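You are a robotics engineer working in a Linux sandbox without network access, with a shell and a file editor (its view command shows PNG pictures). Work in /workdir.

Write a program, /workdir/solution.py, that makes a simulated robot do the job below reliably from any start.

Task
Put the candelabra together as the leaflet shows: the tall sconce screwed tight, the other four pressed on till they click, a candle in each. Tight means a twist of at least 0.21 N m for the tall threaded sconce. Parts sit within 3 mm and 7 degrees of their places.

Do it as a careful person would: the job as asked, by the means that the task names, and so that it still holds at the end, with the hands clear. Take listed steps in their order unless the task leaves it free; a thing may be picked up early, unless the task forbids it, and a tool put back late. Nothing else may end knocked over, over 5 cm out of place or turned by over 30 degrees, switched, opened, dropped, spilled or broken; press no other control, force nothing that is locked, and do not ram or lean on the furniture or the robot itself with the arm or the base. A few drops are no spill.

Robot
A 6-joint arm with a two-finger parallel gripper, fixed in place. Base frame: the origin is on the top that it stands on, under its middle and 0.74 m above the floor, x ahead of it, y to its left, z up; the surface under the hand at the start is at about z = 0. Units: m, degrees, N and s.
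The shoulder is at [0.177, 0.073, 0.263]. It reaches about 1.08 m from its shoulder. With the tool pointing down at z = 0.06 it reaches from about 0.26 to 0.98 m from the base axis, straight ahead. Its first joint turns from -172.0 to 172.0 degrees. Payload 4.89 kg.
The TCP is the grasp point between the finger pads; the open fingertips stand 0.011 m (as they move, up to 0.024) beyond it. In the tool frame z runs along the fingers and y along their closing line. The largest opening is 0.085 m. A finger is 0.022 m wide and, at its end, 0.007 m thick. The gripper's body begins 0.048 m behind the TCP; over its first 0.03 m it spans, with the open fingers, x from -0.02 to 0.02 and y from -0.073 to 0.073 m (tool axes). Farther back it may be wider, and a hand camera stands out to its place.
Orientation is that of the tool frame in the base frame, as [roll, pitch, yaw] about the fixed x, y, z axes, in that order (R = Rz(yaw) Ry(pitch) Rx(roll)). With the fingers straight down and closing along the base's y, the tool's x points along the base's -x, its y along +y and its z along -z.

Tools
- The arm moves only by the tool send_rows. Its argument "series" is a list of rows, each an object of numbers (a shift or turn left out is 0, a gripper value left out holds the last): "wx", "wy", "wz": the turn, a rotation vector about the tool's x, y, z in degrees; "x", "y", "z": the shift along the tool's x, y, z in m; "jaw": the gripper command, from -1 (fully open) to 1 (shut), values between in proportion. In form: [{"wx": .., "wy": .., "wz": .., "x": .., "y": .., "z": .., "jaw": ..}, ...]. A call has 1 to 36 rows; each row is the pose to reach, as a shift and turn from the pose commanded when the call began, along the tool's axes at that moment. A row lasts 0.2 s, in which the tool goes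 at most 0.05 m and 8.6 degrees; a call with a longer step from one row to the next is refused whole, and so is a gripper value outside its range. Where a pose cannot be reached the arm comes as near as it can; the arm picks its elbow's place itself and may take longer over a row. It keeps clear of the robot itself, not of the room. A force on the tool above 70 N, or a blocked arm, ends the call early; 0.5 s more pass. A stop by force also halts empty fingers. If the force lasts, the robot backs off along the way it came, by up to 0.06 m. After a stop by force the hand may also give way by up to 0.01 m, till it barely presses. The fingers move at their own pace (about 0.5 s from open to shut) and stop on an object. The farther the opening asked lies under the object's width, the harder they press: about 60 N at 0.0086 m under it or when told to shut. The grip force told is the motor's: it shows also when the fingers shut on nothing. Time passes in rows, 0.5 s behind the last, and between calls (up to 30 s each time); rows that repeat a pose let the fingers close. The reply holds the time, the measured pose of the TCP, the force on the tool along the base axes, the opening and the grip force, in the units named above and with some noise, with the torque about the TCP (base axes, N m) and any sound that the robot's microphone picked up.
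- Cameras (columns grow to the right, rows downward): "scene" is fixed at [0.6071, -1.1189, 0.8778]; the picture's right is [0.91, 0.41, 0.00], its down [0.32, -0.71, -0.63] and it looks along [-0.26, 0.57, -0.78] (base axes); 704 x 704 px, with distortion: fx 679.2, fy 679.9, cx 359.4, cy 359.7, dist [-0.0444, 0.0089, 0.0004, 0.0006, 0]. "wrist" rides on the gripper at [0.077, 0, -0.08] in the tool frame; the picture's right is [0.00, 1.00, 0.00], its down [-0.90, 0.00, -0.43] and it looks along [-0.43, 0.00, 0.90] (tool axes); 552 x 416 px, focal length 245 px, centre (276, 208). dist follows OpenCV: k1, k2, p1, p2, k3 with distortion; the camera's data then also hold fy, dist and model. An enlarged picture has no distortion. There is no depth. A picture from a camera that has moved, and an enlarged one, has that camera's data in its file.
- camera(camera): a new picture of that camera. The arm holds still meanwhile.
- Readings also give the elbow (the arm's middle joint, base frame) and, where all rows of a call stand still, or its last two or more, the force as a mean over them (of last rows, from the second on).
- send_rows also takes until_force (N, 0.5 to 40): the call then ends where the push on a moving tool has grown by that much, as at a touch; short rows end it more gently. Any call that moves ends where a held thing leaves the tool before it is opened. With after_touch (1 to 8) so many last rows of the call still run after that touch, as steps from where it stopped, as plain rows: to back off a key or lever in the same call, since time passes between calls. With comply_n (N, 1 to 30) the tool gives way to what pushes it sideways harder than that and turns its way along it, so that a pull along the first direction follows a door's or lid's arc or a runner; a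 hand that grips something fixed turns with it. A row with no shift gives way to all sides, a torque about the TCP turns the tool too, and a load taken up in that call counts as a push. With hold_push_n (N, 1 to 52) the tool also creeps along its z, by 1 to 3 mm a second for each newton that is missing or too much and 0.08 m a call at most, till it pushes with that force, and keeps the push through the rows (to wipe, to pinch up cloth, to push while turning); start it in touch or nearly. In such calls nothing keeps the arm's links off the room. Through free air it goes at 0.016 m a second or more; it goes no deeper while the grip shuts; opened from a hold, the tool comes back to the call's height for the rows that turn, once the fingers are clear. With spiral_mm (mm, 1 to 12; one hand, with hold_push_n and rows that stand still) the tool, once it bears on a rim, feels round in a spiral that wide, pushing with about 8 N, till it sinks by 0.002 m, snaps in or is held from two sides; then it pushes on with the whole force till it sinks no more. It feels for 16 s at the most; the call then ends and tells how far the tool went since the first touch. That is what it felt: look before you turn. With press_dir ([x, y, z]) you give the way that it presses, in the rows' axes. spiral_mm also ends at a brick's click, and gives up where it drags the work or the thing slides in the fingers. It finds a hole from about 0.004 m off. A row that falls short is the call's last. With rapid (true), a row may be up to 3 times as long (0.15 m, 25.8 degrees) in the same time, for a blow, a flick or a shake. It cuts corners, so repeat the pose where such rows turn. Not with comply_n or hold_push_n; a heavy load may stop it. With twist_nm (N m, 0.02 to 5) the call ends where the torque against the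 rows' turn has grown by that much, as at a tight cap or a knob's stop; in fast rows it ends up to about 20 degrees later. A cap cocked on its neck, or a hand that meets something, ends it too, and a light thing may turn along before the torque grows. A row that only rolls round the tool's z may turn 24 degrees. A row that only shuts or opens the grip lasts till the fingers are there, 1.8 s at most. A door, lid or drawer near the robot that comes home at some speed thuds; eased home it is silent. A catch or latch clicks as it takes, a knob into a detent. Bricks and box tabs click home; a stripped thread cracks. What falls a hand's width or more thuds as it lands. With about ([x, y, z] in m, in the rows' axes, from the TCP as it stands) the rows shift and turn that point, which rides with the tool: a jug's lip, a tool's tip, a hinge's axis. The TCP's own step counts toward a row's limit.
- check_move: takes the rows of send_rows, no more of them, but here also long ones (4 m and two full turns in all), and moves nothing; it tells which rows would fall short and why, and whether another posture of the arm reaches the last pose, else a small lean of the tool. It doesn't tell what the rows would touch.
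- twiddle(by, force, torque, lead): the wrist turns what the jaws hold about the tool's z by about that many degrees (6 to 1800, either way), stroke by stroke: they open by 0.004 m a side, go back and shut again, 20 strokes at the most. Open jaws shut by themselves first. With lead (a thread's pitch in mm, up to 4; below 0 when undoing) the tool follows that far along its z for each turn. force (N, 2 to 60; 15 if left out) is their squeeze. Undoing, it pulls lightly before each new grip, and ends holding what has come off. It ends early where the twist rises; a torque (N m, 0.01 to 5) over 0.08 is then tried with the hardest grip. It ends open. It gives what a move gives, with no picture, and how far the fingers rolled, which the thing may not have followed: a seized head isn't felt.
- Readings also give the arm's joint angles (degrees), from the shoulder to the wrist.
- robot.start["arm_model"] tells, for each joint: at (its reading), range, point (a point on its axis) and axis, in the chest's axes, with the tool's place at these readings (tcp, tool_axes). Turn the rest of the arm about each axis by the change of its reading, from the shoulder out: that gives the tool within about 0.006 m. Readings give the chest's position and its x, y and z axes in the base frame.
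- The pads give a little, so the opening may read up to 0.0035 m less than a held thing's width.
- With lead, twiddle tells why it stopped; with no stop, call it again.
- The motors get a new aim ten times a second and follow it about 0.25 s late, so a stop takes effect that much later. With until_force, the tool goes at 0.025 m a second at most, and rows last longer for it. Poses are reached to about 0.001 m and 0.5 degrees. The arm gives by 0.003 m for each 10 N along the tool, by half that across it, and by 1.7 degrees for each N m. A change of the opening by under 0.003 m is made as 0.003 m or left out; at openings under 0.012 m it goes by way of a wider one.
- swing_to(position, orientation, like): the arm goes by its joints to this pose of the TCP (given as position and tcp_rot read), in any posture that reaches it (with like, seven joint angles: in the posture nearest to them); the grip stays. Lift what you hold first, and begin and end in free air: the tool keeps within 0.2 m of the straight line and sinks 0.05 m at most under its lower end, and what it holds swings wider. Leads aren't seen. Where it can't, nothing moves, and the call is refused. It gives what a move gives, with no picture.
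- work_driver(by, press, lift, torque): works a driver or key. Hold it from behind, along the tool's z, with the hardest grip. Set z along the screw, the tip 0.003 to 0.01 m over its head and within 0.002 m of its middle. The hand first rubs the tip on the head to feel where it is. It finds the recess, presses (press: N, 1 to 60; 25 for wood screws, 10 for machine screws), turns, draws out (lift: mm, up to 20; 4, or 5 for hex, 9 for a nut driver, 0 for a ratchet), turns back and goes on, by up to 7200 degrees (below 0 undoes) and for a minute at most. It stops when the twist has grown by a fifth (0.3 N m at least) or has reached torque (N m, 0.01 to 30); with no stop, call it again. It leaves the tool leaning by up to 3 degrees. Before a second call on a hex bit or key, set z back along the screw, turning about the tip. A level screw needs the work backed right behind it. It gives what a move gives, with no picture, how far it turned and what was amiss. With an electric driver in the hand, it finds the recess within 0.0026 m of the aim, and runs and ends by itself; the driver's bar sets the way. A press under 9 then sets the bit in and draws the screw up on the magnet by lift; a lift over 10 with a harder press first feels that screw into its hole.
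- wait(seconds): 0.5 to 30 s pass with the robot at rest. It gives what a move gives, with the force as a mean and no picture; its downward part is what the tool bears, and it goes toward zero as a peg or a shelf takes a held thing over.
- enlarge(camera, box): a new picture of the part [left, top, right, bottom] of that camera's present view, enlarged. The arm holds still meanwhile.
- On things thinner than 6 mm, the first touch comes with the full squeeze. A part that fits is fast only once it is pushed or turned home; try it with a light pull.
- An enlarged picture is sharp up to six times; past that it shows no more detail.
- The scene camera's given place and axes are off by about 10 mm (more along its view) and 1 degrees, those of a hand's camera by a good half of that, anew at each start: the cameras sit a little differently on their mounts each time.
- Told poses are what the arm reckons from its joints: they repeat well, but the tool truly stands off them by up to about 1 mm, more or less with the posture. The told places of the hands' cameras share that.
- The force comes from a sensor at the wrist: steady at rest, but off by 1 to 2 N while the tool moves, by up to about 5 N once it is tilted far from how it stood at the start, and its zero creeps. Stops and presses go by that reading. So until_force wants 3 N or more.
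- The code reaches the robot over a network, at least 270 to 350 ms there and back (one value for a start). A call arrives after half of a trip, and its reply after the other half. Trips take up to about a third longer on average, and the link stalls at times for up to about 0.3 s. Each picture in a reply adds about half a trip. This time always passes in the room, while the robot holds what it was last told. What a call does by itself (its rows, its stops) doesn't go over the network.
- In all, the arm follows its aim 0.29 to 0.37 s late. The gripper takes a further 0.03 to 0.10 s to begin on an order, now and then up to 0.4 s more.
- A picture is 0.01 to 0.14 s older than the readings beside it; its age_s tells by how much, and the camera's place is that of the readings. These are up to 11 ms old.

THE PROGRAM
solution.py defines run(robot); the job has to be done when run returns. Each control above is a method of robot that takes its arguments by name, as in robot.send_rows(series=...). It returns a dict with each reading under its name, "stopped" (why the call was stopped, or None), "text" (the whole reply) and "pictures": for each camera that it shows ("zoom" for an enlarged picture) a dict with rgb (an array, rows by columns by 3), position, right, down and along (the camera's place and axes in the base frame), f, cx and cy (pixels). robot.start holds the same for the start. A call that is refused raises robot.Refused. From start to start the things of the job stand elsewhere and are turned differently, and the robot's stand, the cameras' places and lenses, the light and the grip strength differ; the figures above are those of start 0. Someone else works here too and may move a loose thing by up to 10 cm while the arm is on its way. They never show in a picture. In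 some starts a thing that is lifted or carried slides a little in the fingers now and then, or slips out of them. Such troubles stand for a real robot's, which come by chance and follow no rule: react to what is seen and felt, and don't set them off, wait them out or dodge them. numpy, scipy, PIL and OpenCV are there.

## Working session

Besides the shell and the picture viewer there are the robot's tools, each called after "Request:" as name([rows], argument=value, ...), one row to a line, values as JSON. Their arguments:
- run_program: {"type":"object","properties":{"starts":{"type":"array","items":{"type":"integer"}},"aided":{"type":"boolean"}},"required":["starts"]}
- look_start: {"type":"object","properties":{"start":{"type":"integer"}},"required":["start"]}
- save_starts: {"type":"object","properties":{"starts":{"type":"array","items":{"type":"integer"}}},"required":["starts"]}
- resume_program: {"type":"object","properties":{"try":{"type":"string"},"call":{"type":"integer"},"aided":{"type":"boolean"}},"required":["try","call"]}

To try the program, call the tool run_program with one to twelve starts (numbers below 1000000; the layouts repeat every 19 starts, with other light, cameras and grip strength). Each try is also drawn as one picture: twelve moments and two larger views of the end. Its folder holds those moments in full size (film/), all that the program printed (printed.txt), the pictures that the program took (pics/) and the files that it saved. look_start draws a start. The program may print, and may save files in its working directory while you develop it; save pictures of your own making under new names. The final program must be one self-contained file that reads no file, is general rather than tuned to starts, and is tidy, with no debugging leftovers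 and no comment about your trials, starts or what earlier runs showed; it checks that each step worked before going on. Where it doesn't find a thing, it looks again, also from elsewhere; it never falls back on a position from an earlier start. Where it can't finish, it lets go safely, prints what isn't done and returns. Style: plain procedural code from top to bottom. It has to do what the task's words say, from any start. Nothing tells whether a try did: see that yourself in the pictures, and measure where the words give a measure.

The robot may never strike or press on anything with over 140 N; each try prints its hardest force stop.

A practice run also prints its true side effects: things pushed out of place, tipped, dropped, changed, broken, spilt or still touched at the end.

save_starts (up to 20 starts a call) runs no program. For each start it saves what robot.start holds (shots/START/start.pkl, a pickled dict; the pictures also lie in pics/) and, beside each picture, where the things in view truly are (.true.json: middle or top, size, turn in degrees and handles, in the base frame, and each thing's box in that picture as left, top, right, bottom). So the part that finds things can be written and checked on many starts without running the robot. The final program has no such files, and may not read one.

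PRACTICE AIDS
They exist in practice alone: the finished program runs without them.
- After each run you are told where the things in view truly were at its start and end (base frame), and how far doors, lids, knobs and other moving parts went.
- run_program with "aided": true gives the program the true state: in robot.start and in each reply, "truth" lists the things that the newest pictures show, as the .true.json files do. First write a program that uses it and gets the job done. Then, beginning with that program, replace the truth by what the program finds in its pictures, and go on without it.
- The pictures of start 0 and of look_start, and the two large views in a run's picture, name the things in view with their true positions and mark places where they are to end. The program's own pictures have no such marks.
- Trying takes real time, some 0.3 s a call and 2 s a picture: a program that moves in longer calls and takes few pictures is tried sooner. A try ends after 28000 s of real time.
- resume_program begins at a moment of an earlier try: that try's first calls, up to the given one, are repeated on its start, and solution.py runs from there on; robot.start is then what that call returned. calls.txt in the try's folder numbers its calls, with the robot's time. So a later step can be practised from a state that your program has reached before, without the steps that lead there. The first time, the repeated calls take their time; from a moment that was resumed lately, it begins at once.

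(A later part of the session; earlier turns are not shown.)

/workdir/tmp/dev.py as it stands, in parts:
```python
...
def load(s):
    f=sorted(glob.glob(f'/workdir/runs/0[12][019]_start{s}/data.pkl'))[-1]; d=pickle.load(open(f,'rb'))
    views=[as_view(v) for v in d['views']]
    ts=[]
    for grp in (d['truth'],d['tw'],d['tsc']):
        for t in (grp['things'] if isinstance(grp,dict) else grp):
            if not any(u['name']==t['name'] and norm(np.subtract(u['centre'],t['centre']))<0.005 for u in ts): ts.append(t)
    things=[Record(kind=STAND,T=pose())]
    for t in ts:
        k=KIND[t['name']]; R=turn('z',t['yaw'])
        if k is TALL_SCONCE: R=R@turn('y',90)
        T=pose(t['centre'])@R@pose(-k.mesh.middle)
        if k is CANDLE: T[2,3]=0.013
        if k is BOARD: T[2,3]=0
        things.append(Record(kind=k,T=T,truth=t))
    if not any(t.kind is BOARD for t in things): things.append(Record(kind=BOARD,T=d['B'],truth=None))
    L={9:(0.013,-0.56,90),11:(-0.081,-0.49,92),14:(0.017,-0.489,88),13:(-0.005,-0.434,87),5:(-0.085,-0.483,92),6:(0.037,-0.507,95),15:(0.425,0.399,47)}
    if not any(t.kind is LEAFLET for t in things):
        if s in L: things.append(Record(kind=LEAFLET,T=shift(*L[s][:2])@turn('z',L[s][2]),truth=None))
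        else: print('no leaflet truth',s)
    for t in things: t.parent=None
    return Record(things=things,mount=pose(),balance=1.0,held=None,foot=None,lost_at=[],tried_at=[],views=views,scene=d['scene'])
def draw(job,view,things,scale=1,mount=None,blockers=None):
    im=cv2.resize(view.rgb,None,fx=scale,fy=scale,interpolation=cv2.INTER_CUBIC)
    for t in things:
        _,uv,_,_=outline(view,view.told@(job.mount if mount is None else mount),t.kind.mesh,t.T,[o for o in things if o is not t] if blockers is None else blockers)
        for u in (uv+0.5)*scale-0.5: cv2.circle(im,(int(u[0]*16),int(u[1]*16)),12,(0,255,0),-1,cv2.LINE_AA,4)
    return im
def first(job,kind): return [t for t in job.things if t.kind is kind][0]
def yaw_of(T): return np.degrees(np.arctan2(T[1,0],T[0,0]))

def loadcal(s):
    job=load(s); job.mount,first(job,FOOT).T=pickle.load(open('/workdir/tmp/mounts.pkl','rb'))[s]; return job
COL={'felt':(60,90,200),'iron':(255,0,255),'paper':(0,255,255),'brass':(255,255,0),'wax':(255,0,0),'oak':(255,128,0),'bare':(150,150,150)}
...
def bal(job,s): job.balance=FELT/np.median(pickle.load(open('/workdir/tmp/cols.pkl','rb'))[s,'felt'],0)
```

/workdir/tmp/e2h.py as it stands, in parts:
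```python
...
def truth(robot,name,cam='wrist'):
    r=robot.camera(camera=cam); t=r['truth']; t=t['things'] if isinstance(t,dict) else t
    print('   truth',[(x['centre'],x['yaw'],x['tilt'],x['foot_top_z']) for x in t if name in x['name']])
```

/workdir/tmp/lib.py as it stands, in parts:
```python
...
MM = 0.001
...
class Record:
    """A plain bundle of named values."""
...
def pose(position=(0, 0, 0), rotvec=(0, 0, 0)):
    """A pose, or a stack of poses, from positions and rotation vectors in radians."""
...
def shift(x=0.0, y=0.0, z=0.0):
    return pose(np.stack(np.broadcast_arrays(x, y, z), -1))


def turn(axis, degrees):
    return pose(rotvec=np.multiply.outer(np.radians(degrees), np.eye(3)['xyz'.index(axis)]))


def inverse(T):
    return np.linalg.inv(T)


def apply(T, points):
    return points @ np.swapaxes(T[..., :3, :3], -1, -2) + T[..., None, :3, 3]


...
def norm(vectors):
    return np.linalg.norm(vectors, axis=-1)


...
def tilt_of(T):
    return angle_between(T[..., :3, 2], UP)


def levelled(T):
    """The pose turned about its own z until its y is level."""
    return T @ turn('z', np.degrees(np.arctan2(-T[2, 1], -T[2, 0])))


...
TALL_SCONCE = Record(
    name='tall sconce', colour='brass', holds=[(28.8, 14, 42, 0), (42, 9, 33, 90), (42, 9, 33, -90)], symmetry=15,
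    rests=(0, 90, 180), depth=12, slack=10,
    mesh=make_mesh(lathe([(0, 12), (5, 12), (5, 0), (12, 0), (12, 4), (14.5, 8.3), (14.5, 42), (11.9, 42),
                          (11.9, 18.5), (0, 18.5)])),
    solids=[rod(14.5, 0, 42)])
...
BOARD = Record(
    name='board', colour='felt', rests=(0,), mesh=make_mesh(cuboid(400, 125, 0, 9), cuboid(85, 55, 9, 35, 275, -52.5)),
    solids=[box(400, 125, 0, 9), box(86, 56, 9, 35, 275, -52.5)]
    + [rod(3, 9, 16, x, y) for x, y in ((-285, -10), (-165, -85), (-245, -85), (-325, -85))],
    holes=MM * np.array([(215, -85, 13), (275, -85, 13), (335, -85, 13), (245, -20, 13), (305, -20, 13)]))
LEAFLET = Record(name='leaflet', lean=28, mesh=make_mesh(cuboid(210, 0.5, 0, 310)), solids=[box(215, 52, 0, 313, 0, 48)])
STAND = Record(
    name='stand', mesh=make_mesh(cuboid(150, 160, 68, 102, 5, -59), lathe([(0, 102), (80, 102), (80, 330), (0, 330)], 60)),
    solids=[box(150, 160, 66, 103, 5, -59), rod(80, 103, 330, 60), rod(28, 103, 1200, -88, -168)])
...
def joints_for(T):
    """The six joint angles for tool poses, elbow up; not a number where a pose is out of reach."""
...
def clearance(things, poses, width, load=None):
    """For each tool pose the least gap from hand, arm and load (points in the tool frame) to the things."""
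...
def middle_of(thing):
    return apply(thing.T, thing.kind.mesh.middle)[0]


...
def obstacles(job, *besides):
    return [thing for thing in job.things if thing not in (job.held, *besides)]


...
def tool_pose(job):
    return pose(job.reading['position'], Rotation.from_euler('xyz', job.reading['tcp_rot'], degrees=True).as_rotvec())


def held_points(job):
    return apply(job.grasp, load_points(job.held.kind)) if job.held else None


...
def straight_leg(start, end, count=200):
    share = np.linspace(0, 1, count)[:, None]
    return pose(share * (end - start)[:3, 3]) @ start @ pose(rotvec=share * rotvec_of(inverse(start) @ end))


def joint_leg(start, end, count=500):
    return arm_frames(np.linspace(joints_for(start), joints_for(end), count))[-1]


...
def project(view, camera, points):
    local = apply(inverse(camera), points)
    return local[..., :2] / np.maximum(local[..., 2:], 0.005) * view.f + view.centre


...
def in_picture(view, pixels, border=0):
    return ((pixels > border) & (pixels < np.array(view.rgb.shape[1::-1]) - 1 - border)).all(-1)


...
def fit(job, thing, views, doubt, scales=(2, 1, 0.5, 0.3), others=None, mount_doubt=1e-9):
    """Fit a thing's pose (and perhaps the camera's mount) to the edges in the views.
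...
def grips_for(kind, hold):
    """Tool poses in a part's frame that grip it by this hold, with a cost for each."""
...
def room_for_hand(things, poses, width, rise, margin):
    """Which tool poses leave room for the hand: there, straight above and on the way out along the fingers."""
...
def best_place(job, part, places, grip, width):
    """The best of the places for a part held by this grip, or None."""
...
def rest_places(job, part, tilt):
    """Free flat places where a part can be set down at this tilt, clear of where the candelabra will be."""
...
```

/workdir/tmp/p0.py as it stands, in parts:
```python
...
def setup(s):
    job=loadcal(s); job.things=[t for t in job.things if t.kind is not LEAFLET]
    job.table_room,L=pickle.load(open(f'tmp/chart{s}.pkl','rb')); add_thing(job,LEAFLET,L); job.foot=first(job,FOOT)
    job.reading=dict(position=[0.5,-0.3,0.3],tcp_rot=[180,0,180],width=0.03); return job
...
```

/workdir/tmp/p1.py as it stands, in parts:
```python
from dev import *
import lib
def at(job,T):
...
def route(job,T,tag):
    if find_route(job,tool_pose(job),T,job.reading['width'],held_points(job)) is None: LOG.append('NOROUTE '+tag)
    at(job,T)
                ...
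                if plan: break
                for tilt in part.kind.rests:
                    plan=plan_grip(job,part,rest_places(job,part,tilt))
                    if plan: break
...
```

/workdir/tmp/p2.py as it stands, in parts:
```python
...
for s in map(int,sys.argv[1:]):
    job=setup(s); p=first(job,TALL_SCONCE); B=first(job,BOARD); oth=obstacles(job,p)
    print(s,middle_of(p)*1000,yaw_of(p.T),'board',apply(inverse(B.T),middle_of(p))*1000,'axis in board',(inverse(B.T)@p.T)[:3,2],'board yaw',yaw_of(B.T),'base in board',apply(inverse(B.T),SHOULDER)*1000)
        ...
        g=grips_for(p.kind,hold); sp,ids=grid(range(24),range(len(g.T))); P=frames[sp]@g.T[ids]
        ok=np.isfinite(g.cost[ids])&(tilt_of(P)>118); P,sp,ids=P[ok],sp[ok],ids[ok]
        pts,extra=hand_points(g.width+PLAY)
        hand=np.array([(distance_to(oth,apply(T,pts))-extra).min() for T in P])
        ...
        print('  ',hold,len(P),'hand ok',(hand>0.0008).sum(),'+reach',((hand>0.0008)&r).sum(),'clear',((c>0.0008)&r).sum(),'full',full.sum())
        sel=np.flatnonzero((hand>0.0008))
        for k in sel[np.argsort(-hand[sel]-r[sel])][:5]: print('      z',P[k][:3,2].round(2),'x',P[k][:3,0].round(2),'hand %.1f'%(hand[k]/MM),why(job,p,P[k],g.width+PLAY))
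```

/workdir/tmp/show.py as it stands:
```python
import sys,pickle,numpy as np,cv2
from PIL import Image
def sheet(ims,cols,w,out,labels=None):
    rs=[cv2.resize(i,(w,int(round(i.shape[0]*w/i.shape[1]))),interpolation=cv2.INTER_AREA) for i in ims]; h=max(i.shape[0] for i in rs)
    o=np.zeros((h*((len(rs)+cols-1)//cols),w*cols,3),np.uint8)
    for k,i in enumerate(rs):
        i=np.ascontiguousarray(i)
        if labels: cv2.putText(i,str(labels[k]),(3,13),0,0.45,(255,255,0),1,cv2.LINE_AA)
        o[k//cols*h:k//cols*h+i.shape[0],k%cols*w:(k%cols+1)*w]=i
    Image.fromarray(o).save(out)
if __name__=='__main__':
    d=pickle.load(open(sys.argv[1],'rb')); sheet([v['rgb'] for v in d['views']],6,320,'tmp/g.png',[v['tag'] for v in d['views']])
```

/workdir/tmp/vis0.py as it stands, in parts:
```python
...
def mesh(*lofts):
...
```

```bash
cd /workdir && python3 - <<'EOF'
s=open('tmp/p1.py').read()
s=s.replace("                for tilt in part.kind.rests:\n                    plan=plan_grip","""                if part.kind is TALL_SCONCE and k==int(os.environ['K']):
                    from p0 import why
                    p=part; print(middle_of(p),p.T[:3,2]); g=grips_for(p.kind,p.kind.holds[0]); pl=rest_places(job,p,0); print(len(pl.poses))
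                    for i in np.flatnonzero(g.central)[1::3]:
                      for spin in (0,180):
                        P=levelled(p.T)@turn('z',spin)@g.T[i]
                        if 28<180-tilt_of(P)<62 and 180-tilt_of(g.T[i])<62:
                            print('  ',round(180-tilt_of(P)),'cam',P[2,0].round(2),[why(job,p,P@shift(z=-b),0.036) for b in (0,0.075)],room_for_hand(obstacles(job,p),P[None],0.036,0.03,MM), best_place(job,p,pl,g.T[i],0.0288) is not None)
                    sys.exit()
                for tilt in part.kind.rests:\n                    plan=plan_grip""").replace("import lib","import lib,os")
open('tmp/p4.py','w').write(s)
EOF
K=1 python3 tmp/p4.py 3 | cut -c1-200
```

```text
no leaflet truth 3
[ 0.48 -0.28  0.01] [-1.  0.  0.]
8091
   30 cam 0.5 [' q[-64.  36. 140. 190.  63. 119.]', ' q[-70.  20. 145. 176.  62. 113.]'] [ True] False
   37 cam 0.61 ['candle -1.0@[ -42.    0. -155.] table 2.4 link30 0.9 q[-68.  41. 142. 199.  56. 117.]', 'candle -8.6@[-56.   6. -83.] q[-76.  24. 148. 184.  54. 108.]'] [False] True
   45 cam 0.71 ['candle -10.6@[ -40.   13. -155.] table 1.9 link30 -20.9 q[-72.  47. 143. 207.  48. 114.]', 'candle -2.4@[-20.  72. -79.] candle -10.1@[-40.   6. -83.] candle -1.8@[-20. -56. -79.] q[-
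   52 cam 0.79 ['candle -10.9@[ -40.   13. -141.] candle -3.8@[ -13.  -40. -155.] board -1.0@[-56. -17. -96.] table 1.7 link30 -40.3 q[-76.  53. 144. 214.  40. 112.]', 'candle -12.4@[-20.  72. -79.] c
   60 cam 0.87 ['candle -12.0@[ -56.    6. -122.] candle -6.3@[   0.  -42. -155.] board -10.9@[ -56.  -17. -109.] table 1.6 link30 -39.2 q[-79.  60. 143. 221.  32. 111.]', 'candle -11.3@[  7.  72. -79
   60 cam -0.87 ['table -25.9 link30 -39.2 q[-79.  60. 143. 221.  32. -69.]', 'candle -11.3@[ -7. -72. -79.] candle -13.1@[-10. -10. -82.] candle -9.5@[ 20.  56. -64.] candle -11.3@[  23.  -35. -141.]
   52 cam -0.79 ['candle -11.0@[  65.   -6. -116.] board -16.0@[  81.  -17. -104.] table -8.3 link30 -40.3 q[-76.  53. 144. 214.  40. -68.]', 'candle -12.4@[ 20. -72. -79.] candle -14.4@[ 20.  -8. -79
   45 cam -0.71 ['candle -11.4@[ 97.  -6. -92.] board -16.9@[ 97. -17. -92.] table 1.9 link30 -20.9 q[-72.  47. 143. 207.  48. -66.]', 'candle -2.4@[ 20. -72. -79.] candle -10.0@[ 40. -13. -82.] candl
   38 cam -0.61 ['candle -11.1@[  81.   -6. -116.] board -7.4@[ 97. -17. -80.] table 2.4 link30 0.9 q[-68.  41. 142. 199.  56. -63.]', 'candle -6.4@[ 65.  -6. -80.] candle -5.2@[  97.   17. -116.] q[-
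   30 cam -0.5 ['candle -11.2@[  97.   -6. -116.] q[-64.  36. 140. 190.  63. -61.]', 'candle -4.9@[ 81.  -6. -80.] q[-70.  20. 145. 176.  62. -67.]'] [False] True
```

```bash
cd /workdir && python3 - <<'EOF'
s=open('tmp/p1.py').read()
s=s.replace("LOG.append('NOROUTE '+tag)","""
        from p0 import why
        print(tag,why(job,job.held,tool_pose(job),0.03),'|',why(job,job.held,T,0.03))
        a,b=shift(z=0.15)@tool_pose(job),shift(z=0.2)@T
        for leg in (straight_leg(tool_pose(job),a,5),joint_leg(a,b,12),straight_leg(T,b,5)):
            print((clearance(obstacles(job),leg,0.03,held_points(job))/MM).round()); print(np.degrees(joints_for(leg[[0,-1]])))
        sys.exit()""")
open('tmp/p4.py','w').write(s)
EOF
python3 tmp/p4.py 2 | cut -c1-200; python3 tmp/p4.py 15 | cut -c1-200
```

```text
no leaflet truth 2
aside  q[ -1.  52.  71. 113. 126. -73.] |  q[  0.  57.  72. 110. 140. 114.]
[15. 15. 15. 15. 15.]
[[ -1.07  51.6   71.41 112.54 126.22 -72.63]
 [ -1.07  42.4   64.43  96.36 126.22 -72.63]]
[15.  5. 12. 23. 34. 39. 34. 25. 20. 23. 31. 23.]
[[ -1.07  42.4   64.43  96.36 126.22 -72.63]
 [  0.4   42.75  66.09  89.75 139.89 114.35]]
[23. 23. 23. 23. 23.]
[[  0.4   56.76  72.38 110.04 139.89 114.35]
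 [  0.4   42.75  66.09  89.75 139.89 114.35]]
aside  q[-13.  40.  95. 122. 126. -69.] |  q[-12.  46.  94. 118. 139. 118.]
[13. 13. 13. 13. 13.]
[[-13.1   39.55  94.72 121.7  125.63 -69.05]
 [-13.1   27.9   88.07 103.39 125.63 -69.05]]
[13.  7. 18. 28. 39. 40. 33. 26. 22. 27. 33. 22.]
[[-13.1   27.9   88.07 103.39 125.63 -69.05]
 [-11.77  29.33  87.99  95.14 138.9  118.41]]
[22. 22. 22. 22. 22.]
[[-11.77  46.34  94.21 118.38 138.9  118.41]
 [-11.77  29.33  87.99  95.14 138.9  118.41]]
```

```bash
cd /workdir && sed -i 's/ok=np.isfinite(g.cost\[ids\])&/ok=/; s/g.width+PLAY/g.width+PLAY\/2/g' tmp/p2.py && python3 tmp/p2.py 13 | cut -c1-220
```

```text
13 [ 213. -165.   24.] -55.0 board [[285.  32.  24.]] axis in board [-0.82 -0.57  0.  ] board yaw 89.99999999999999 base in board [[450. 185. 263.]]
   (28.8, 14, 42, 0) 2982 hand ok 0 +reach 0 clear 0 full 0
   (42, 9, 33, 90) 3672 hand ok 0 +reach 0 clear 0 full 0
   (42, 9, 33, -90) 3672 hand ok 0 +reach 0 clear 0 full 0
```

```bash
cd /workdir && sed -i 's/sel=np.flatnonzero((hand>0.0008))/sel=np.flatnonzero((hand>-0.02))/; s/np.argsort(-hand\[sel\]-r\[sel\])/np.argsort(-hand[sel]-0.0*r[sel])/' tmp/p2.py && sed -i "s/why(job,p,P\[k\],g.width+PLAY\/2))/why(job,p,P[k],g.width+PLAY\/2),[(t.kind.name,((distance_to([t],apply(P[k],pts))-extra).min()\/MM).round(1)) for t in oth if (distance_to([t],apply(P[k],pts))-extra).min()<0.001])/" tmp/p2.py; python3 tmp/p2.py 13 | cut -c1-260; python3 - <<'EOF'
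import sys; sys.path.insert(0,'/workdir/tmp')
from p0 import *
job=setup(13); B=first(job,BOARD)
for t in job.things: print(t.kind.name,(apply(inverse(B.T),middle_of(t))/MM).round(),round(yaw_of(inverse(B.T)@t.T)))
EOF
```

```text
13 [ 213. -165.   24.] -55.0 board [[285.  32.  24.]] axis in board [-0.82 -0.57  0.  ] board yaw 89.99999999999999 base in board [[450. 185. 263.]]
   (28.8, 14, 42, 0) 2982 hand ok 0 +reach 0 clear 0 full 0
      z [ 0.16  0.58 -0.8 ] x [ 0.69 -0.65 -0.33] hand -2.8 stand -1.6@[-30.  30. -82.] short arm 0.3@[-11.  30.  17.] candle -2.8@[ 20. -72. -64.] board 0.1@[11. 24. 24.] q[-94.  16. 147. 127.  83. 133.] [('stand', np.float64(-1.6)), ('short arm', np.float64(
      z [ 0.16  0.58 -0.8 ] x [-0.69  0.65  0.33] hand -2.8 stand -1.6@[ 30. -30. -82.] short arm 0.3@[ 11. -30.  17.] candle -2.8@[-20.  72. -64.] board 0.1@[-11. -24.  24.] q[-94.  16. 147. 127.  83. -47.] [('stand', np.float64(-1.6)), ('short arm', np.float
      z [ 0.16  0.58 -0.8 ] x [-0.69  0.65  0.33] hand -4.3 stand -4.2@[ 30. -30. -82.] short arm -0.5@[-10. -46. -13.] candle -1.5@[-20.  56. -79.] board -4.3@[  0. -24.  24.] table 1.1 q[-94.  17. 148. 129.  83. -47.] [('stand', np.float64(-4.2)), ('short ar
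      z [ 0.16  0.58 -0.8 ] x [ 0.69 -0.65 -0.33] hand -4.3 stand -4.2@[-30.  30. -82.] short arm -0.5@[ 10.  46. -13.] candle -1.5@[ 20. -56. -79.] board -4.3@[ 0. 24. 24.] table 1.1 q[-94.  17. 148. 129.  83. 133.] [('stand', np.float64(-4.2)), ('short arm',
      z [ 0.07  0.66 -0.75] x [-0.7   0.57  0.43] hand -4.4 stand 0.4@[ 20. -40. -48.] short arm 0.0@[ 11. -30.  17.] candle -4.4@[-20.  56. -64.] board -0.9@[-11. -24.  24.] q[-91.  19. 143. 121.  87. -45.] [('stand', np.float64(0.4)), ('short arm', np.float6
   (42, 9, 33, 90) 3672 hand ok 0 +reach 0 clear 0 full 0
      z [ 0. -0. -1.] x [0.82 0.57 0.  ] hand -6.5 reach [-82.  12. 169. 180.  90.  63.] [('candle', np.float64(-6.5)), ('candle', np.float64(-0.9)), ('board', np.float64(-5.3))]
      z [ 0. -0. -1.] x [0.82 0.57 0.  ] hand -6.5 reach [-82.  12. 169. 180.  90.  63.] [('candle', np.float64(-6.5)), ('candle', np.float64(-0.9)), ('board', np.float64(-5.3))]
      z [ 0. -0. -1.] x [ 0.82  0.57 -0.  ] hand -6.5 reach [-82.  12. 169. 180.  90.  63.] [('candle', np.float64(-6.5)), ('candle', np.float64(-0.9)), ('board', np.float64(-5.3))]
      z [ 0. -0. -1.] x [0.82 0.57 0.  ] hand -6.5 reach [-82.  12. 169. 180.  90.  63.] [('candle', np.float64(-6.5)), ('candle', np.float64(-0.9)), ('board', np.float64(-5.3))]
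      z [-0. -0. -1.] x [ 0.82  0.57 -0.  ] hand -6.5 reach [-82.  12. 169. 180.  90.  63.] [('candle', np.float64(-6.5)), ('candle', np.float64(-0.9)), ('board', np.float64(-5.3))]
   (42, 9, 33, -90) 3672 hand ok 0 +reach 0 clear 0 full 0
      z [ 0.  0. -1.] x [-0.82 -0.57 -0.  ] hand -6.5 reach [ -82.   12.  169.  180.   90. -117.] [('candle', np.float64(-6.5)), ('candle', np.float64(-0.9)), ('board', np.float64(-5.3))]
      z [ 0. -0. -1.] x [-0.82 -0.57 -0.  ] hand -6.5 reach [ -82.   12.  169.  180.   90. -117.] [('candle', np.float64(-6.5)), ('candle', np.float64(-0.9)), ('board', np.float64(-5.3))]
      z [ 0.  0. -1.] x [-0.82 -0.57 -0.  ] hand -6.5 reach [ -82.   12.  169.  180.   90. -117.] [('candle', np.float64(-6.5)), ('candle', np.float64(-0.9)), ('board', np.float64(-5.3))]
      z [ 0. -0. -1.] x [-0.82 -0.57 -0.  ] hand -6.5 reach [ -82.   12.  169.  180.   90. -117.] [('candle', np.float64(-6.5)), ('candle', np.float64(-0.9)), ('board', np.float64(-5.3))]
      z [ 0. -0. -1.] x [-0.82 -0.57  0.  ] hand -6.5 reach [ -82.   12.  169.  180.   90. -117.] [('candle', np.float64(-6.5)), ('candle', np.float64(-0.9)), ('board', np.float64(-5.3))]
stand [[391. 240. 199.]] -90
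foot [[  47. -120.   68.]] 61
long arm [[-260.   83.   18.]] -10
candle [[215. -85.  65.]] 0
candle [[275. -85.  65.]] 0
short arm [[235.  75.  18.]] 0
candle [[335. -85.  65.]] 0
candle [[245. -20.  65.]] 0
bead [[-200.   -5.   25.]] 0
candle [[305. -20.  65.]] 0
drip sconce [[-327.   -7.   26.]] -129
drip sconce [[-340. -105.   26.]] -49
drip sconce [[-236. -151.   17.]] -42
drip sconce [[-118.  -93.   26.]] -160
tall sconce [[285.  32.  24.]] -145
board [[ 0.  0. 18.]] 0
leaflet [[ 14. 229. 137.]] -3
```

```bash
cd /workdir && sed 's/oth=obstacles(job,p)/job.things=[t for t in job.things if t is p or t not in loose_parts(job)]; oth=obstacles(job,p)/; s/-0.0\*r\[sel\]/-r[sel]/; s/hand>-0.02/hand>0/' tmp/p2.py > tmp/p5.py; python3 tmp/p5.py 13 | cut -c1-200; sed -i 's/p=first(job,TALL_SCONCE);/p=first(job,TALL_SCONCE); p.T=p.T@shift(z=0.042)@turn("x",180);/' tmp/p5.py;  python3 tmp/p5.py 13 | cut -c1-200; python3 tmp/nv.py 022_start8 2 400 31; ls runs/019_start13 runs/019_start13/pics | head -50
```

```text
13 [ 213. -165.   24.] -55.0 board [[285.  32.  24.]] axis in board [-0.82 -0.57  0.  ] board yaw 89.99999999999999 base in board [[450. 185. 263.]]
   (28.8, 14, 42, 0) 2982 hand ok 0 +reach 0 clear 0 full 0
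      z [ 0.07  0.66 -0.75] x [ 0.7  -0.57 -0.43] hand 0.0 stand 0.0@[-20.  40. -48.] board 2.8@[11. 24. 24.] q[-91.  19. 143. 120.  87. 135.] [('stand', np.float64(0.0))]
      z [ 0.07  0.66 -0.75] x [-0.7   0.57  0.43] hand 0.0 stand 0.0@[ 20. -40. -48.] board 2.8@[-11. -24.  24.] q[-91.  19. 143. 120.  87. -45.] [('stand', np.float64(0.0))]
   (42, 9, 33, 90) 3672 hand ok 96 +reach 0 clear 0 full 0
      z [-0.21 -0.15 -0.97] x [ 0.79  0.55 -0.26] hand 2.2 reach [-66.  21. 167. 191. 105.  78.] []
      z [-0.21 -0.15 -0.97] x [ 0.79  0.55 -0.26] hand 2.2 reach [-66.  21. 167. 191. 105.  78.] []
      z [-0.21 -0.15 -0.97] x [ 0.79  0.55 -0.26] hand 2.2 reach [-66.  21. 167. 191. 105.  78.] []
      z [-0.21 -0.15 -0.97] x [ 0.79  0.55 -0.26] hand 2.2 reach [-66.  21. 167. 191. 105.  78.] []
      z [-0.21 -0.15 -0.97] x [ 0.79  0.55 -0.26] hand 2.2 reach [-66.  21. 167. 191. 105.  78.] []
   (42, 9, 33, -90) 3672 hand ok 96 +reach 0 clear 0 full 0
      z [-0.21 -0.15 -0.97] x [-0.79 -0.55  0.26] hand 2.2 reach [ -66.   21.  167.  191.  105. -102.] []
      z [-0.21 -0.15 -0.97] x [-0.79 -0.55  0.26] hand 2.2 reach [ -66.   21.  167.  191.  105. -102.] []
      z [-0.21 -0.15 -0.97] x [-0.79 -0.55  0.26] hand 2.2 reach [ -66.   21.  167.  191.  105. -102.] []
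      z [-0.21 -0.15 -0.97] x [-0.79 -0.55  0.26] hand 2.2 reach [ -66.   21.  167.  191.  105. -102.] []
      z [-0.21 -0.15 -0.97] x [-0.79 -0.55  0.26] hand 2.2 reach [ -66.   21.  167.  191.  105. -102.] []
13 [ 213. -165.   24.] -55.0 board [[285.  32.  24.]] axis in board [ 0.82  0.57 -0.  ] board yaw 89.99999999999999 base in board [[450. 185. 263.]]
   (28.8, 14, 42, 0) 2982 hand ok 26 +reach 10 clear 10 full 8
      z [-0.26  0.68 -0.68] x [-0.56  0.47  0.68] hand 4.0  q[-77.  24. 136. 114.  96. -26.] []
      z [-0.33  0.74 -0.59] x [-0.52  0.38  0.77] hand 2.6 board 2.6@[-11.  30.  10.] q[-75.  29. 131. 106.  97. -24.] []
      z [-0.18  0.62 -0.77] x [-0.58  0.56  0.59] hand 1.6 stand 1.6@[ 20. -56. -48.] q[-80.  19. 141. 121.  94. -28.] []
      z [-0.18  0.62 -0.77] x [ 0.58 -0.56 -0.59] hand 1.6 stand 1.6@[-20.  56. -48.] q[-80.  19. 141. 121.  94. 152.] []
      z [-0.42  0.18 -0.89] x [-0.45  0.81  0.37] hand 1.5 board 1.5@[-11.  30.   2.] q[-62.  12. 152. 143. 107.  -1.] []
   (42, 9, 33, 90) 3672 hand ok 96 +reach 0 clear 0 full 0
      z [-0.21 -0.15 -0.97] x [-0.79 -0.55  0.26] hand 2.2 reach [ -66.   21.  167.  191.  105. -102.] []
      z [-0.21 -0.15 -0.97] x [-0.79 -0.55  0.26] hand 2.2 reach [ -66.   21.  167.  191.  105. -102.] []
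      z [-0.21 -0.15 -0.97] x [-0.79 -0.55  0.26] hand 2.2 reach [ -66.   21.  167.  191.  105. -102.] []
      z [-0.21 -0.15 -0.97] x [-0.79 -0.55  0.26] hand 2.2 reach [ -66.   21.  167.  191.  105. -102.] []
      z [-0.21 -0.15 -0.97] x [-0.79 -0.55  0.26] hand 2.2 reach [ -66.   21.  167.  191.  105. -102.] []
   (42, 9, 33, -90) 3672 hand ok 96 +reach 0 clear 0 full 0
      z [-0.21 -0.15 -0.97] x [ 0.79  0.55 -0.26] hand 2.2 reach [-66.  21. 167. 191. 105.  78.] []
      z [-0.21 -0.15 -0.97] x [ 0.79  0.55 -0.26] hand 2.2 reach [-66.  21. 167. 191. 105.  78.] []
      z [-0.21 -0.15 -0.97] x [ 0.79  0.55 -0.26] hand 2.2 reach [-66.  21. 167. 191. 105.  78.] []
      z [-0.21 -0.15 -0.97] x [ 0.79  0.55 -0.26] hand 2.2 reach [-66.  21. 167. 191. 105.  78.] []
      z [-0.21 -0.15 -0.97] x [ 0.79  0.55 -0.26] hand 2.2 reach [-66.  21. 167. 191. 105.  78.] []
runs/019_start13:
calls.txt
data.pkl
film
film.png
pics
printed.txt
solution.py

runs/019_start13/pics:
000_scene.json
000_scene.png
000_wrist.json
000_wrist.png
004_zoom.json
004_zoom.png
005_wrist.json
005_wrist.png
006_scene.json
006_scene.png
008_zoom.json
008_zoom.png
011_zoom.json
011_zoom.png
013_zoom.json
013_zoom.png
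016_zoom.json
016_zoom.png
018_zoom.json
018_zoom.png
021_zoom.json
021_zoom.png
025_zoom.json
025_zoom.png
028_zoom.json
028_zoom.png
031_zoom.json
031_zoom.png
034_zoom.json
034_zoom.png
036_zoom.json
036_zoom.png
039_zoom.json
039_zoom.png
041_zoom.json
041_zoom.png
044_zoom.json
044_zoom.png
046_zoom.json
046_zoom.png
```

```bash
cd /workdir && python3 - <<'EOF'
import sys; sys.path.insert(0,'/workdir/tmp')
from dev import *
job=loadcal(13); p=first(job,TALL_SCONCE); ims=[]
for v in job.views:
    u=project(v,v.told@job.mount,middle_of(p))
    if in_picture(v,u,20)[0] and apply(inverse(v.told),middle_of(p))[0,2]>0: ims.append(draw(job,v,[p,first(job,STAND)]))
sheet(ims[:6],3,460,'tmp/g.png')
EOF
```

```text
(no output)
```

View /workdir/tmp/g.png

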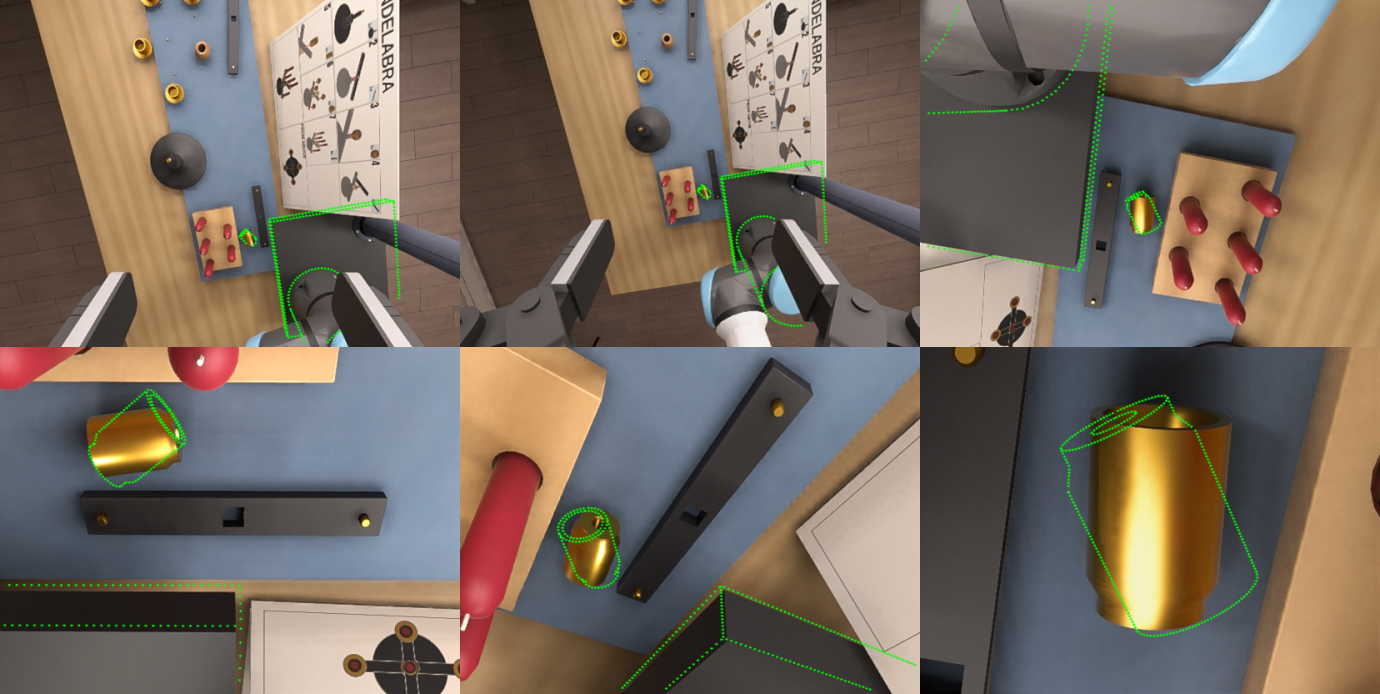

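```bash
cd /workdir && cat > tmp/t2.py <<'EOF'
from dev import *
out={}
for s in range(19):
    job=loadcal(s); bal(job,s); p=first(job,TALL_SCONCE); c=middle_of(p); oth=[t for t in job.things if t is not p and t.kind is not LEAFLET]
    vs=[v for v in job.views if apply(inverse(v.told),c)[0,2]>0 and in_picture(v,project(v,v.told@job.mount,c),60)[0]]
    vs=sorted(vs,key=lambda v:norm(v.told[:3,3]-c)/v.f)[:2]
    fits=[fit(job,Record(kind=TALL_SCONCE,T=pose(c)@turn('z',h)@turn('y',p.truth['tilt'])@pose(-TALL_SCONCE.mesh.middle)),vs,(1,1,6,10),(3,1.5,0.8,0.5),oth) for h in range(0,360,15)]
    b=max(fits,key=lambda f:f.match); out[s]=b.T; B=first(job,BOARD)
    print(s,'m%.2f'%b.match,(c/MM).round(),((middle_of(b)-c)/MM).round(1),'tilt',round(tilt_of(b.T)),p.truth['tilt'],'board',(apply(inverse(B.T),c)/MM).round(),(inverse(B.T)@b.T)[:3,2])
pickle.dump(out,open('tmp/tall.pkl','wb'))
EOF
python3 tmp/t2.py | grep -v leaflet; sed -i "s/    job=load(s); job.mount,first(job,FOOT).T=pickle.load(open('\/workdir\/tmp\/mounts.pkl','rb'))\[s\]; return job/    job=load(s); job.mount,first(job,FOOT).T=pickle.load(open('\/workdir\/tmp\/mounts.pkl','rb'))[s]; first(job,TALL_SCONCE).T=pickle.load(open('\/workdir\/tmp\/tall.pkl','rb'))[s]; return job/" tmp/dev.py; sed -i "s/; print('no leaflet truth',s)//; s/else: print('no leaflet truth',s)/else: pass/" tmp/dev.py
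```

```text
0 m0.82 [ 482. -486.   15.] [ 0.6 -0.5 -1.1] tilt 90 90 board [[  64. -187.   15.]] [ 0.87 -0.49  0.  ]
1 m0.86 [ 283. -657.   24.] [ 0.3  0.5 -0.7] tilt 91 90 board [[-107.   12.   24.]] [-0.93 -0.37 -0.01]
2 m0.84 [813.  93.  15.] [ 0.5  0.2 -0.2] tilt 90 90 board [[  91. -214.   15.]] [1. 0. 0.]
3 m0.78 [ 424. -372.   15.] [-0.5 -0.1 -0.2] tilt 91 90 board [[ 192. -184.   15.]] [ 0.98 -0.2  -0.01]
4 m0.80 [ 474. -379.   15.] [ 0.1 -0.8  0. ] tilt 90 90 board [[ 121. -179.   15.]] [ 0.99  0.13 -0.  ]
5 m0.86 [ 340. -388.   18.] [-0.4 -0.1 -0.3] tilt 73 73 board [[ 162. -145.   18.]] [0.04 0.96 0.29]
6 m0.88 [ 231. -182.   24.] [-0.1 -0.  -0.4] tilt 90 90 board [[368.  64.  24.]] [-1.   -0.04 -0.01]
7 m0.84 [ 282. -512.   24.] [-0.8 -1.2  0.2] tilt 88 90 board [[55. 12. 24.]] [-0.69 -0.73  0.03]
8 m0.85 [ 411. -378.   24.] [-0.1 -0.2 -0.5] tilt 90 90 board [[ 172. -116.   24.]] [-0.15 -0.99 -0.01]
9 m0.83 [ 237. -182.   24.] [ 0.3 -0.7 -0.5] tilt 89 90 board [[368.  58.  24.]] [-0.82  0.57  0.01]
10 m0.86 [ 372. -391.   24.] [ 0.3  0.4 -0.3] tilt 90 90 board [[159. -77.  24.]] [ 0.75 -0.66 -0.  ]
11 m0.87 [ 180. -635.   24.] [-0.4 -0.2 -0.4] tilt 90 90 board [[-85.  15.  24.]] [0.68 0.74 0.01]
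12 m0.84 [ 353. -408.   24.] [ 0.1 -0.5 -0.7] tilt 91 90 board [[142. -58.  24.]] [-0.87 -0.5  -0.01]
13 m0.85 [ 213. -165.   24.] [-0.1 -0.9 -1.4] tilt 90 90 board [[285.  32.  24.]] [ 0.99  0.13 -0.  ]
14 m0.85 [ 390. -421.   24.] [-0.7  0.3 -0.9] tilt 90 90 board [[129. -95.  24.]] [ 0.51  0.86 -0.  ]
15 m0.87 [780. 395.  24.] [ 0.6 -0.6 -0.8] tilt 90 90 board [[281.  23.  24.]] [-0.99 -0.15 -0.  ]
16 m0.83 [ 452. -343.   15.] [ 0.1  0.3 -0.6] tilt 90 90 board [[ 211. -158.   15.]] [ 0.99  0.13 -0.  ]
17 m0.82 [ 216. -236.   24.] [ 0.9 -0.2 -0.4] tilt 90 90 board [[314.  29.  24.]] [ 0.47  0.89 -0.01]
18 m0.59 [ 417. -411.   24.] [0.2 0.  0. ] tilt 89 90 board [[ 139. -122.   24.]] [-0.47 -0.88  0.01]
```

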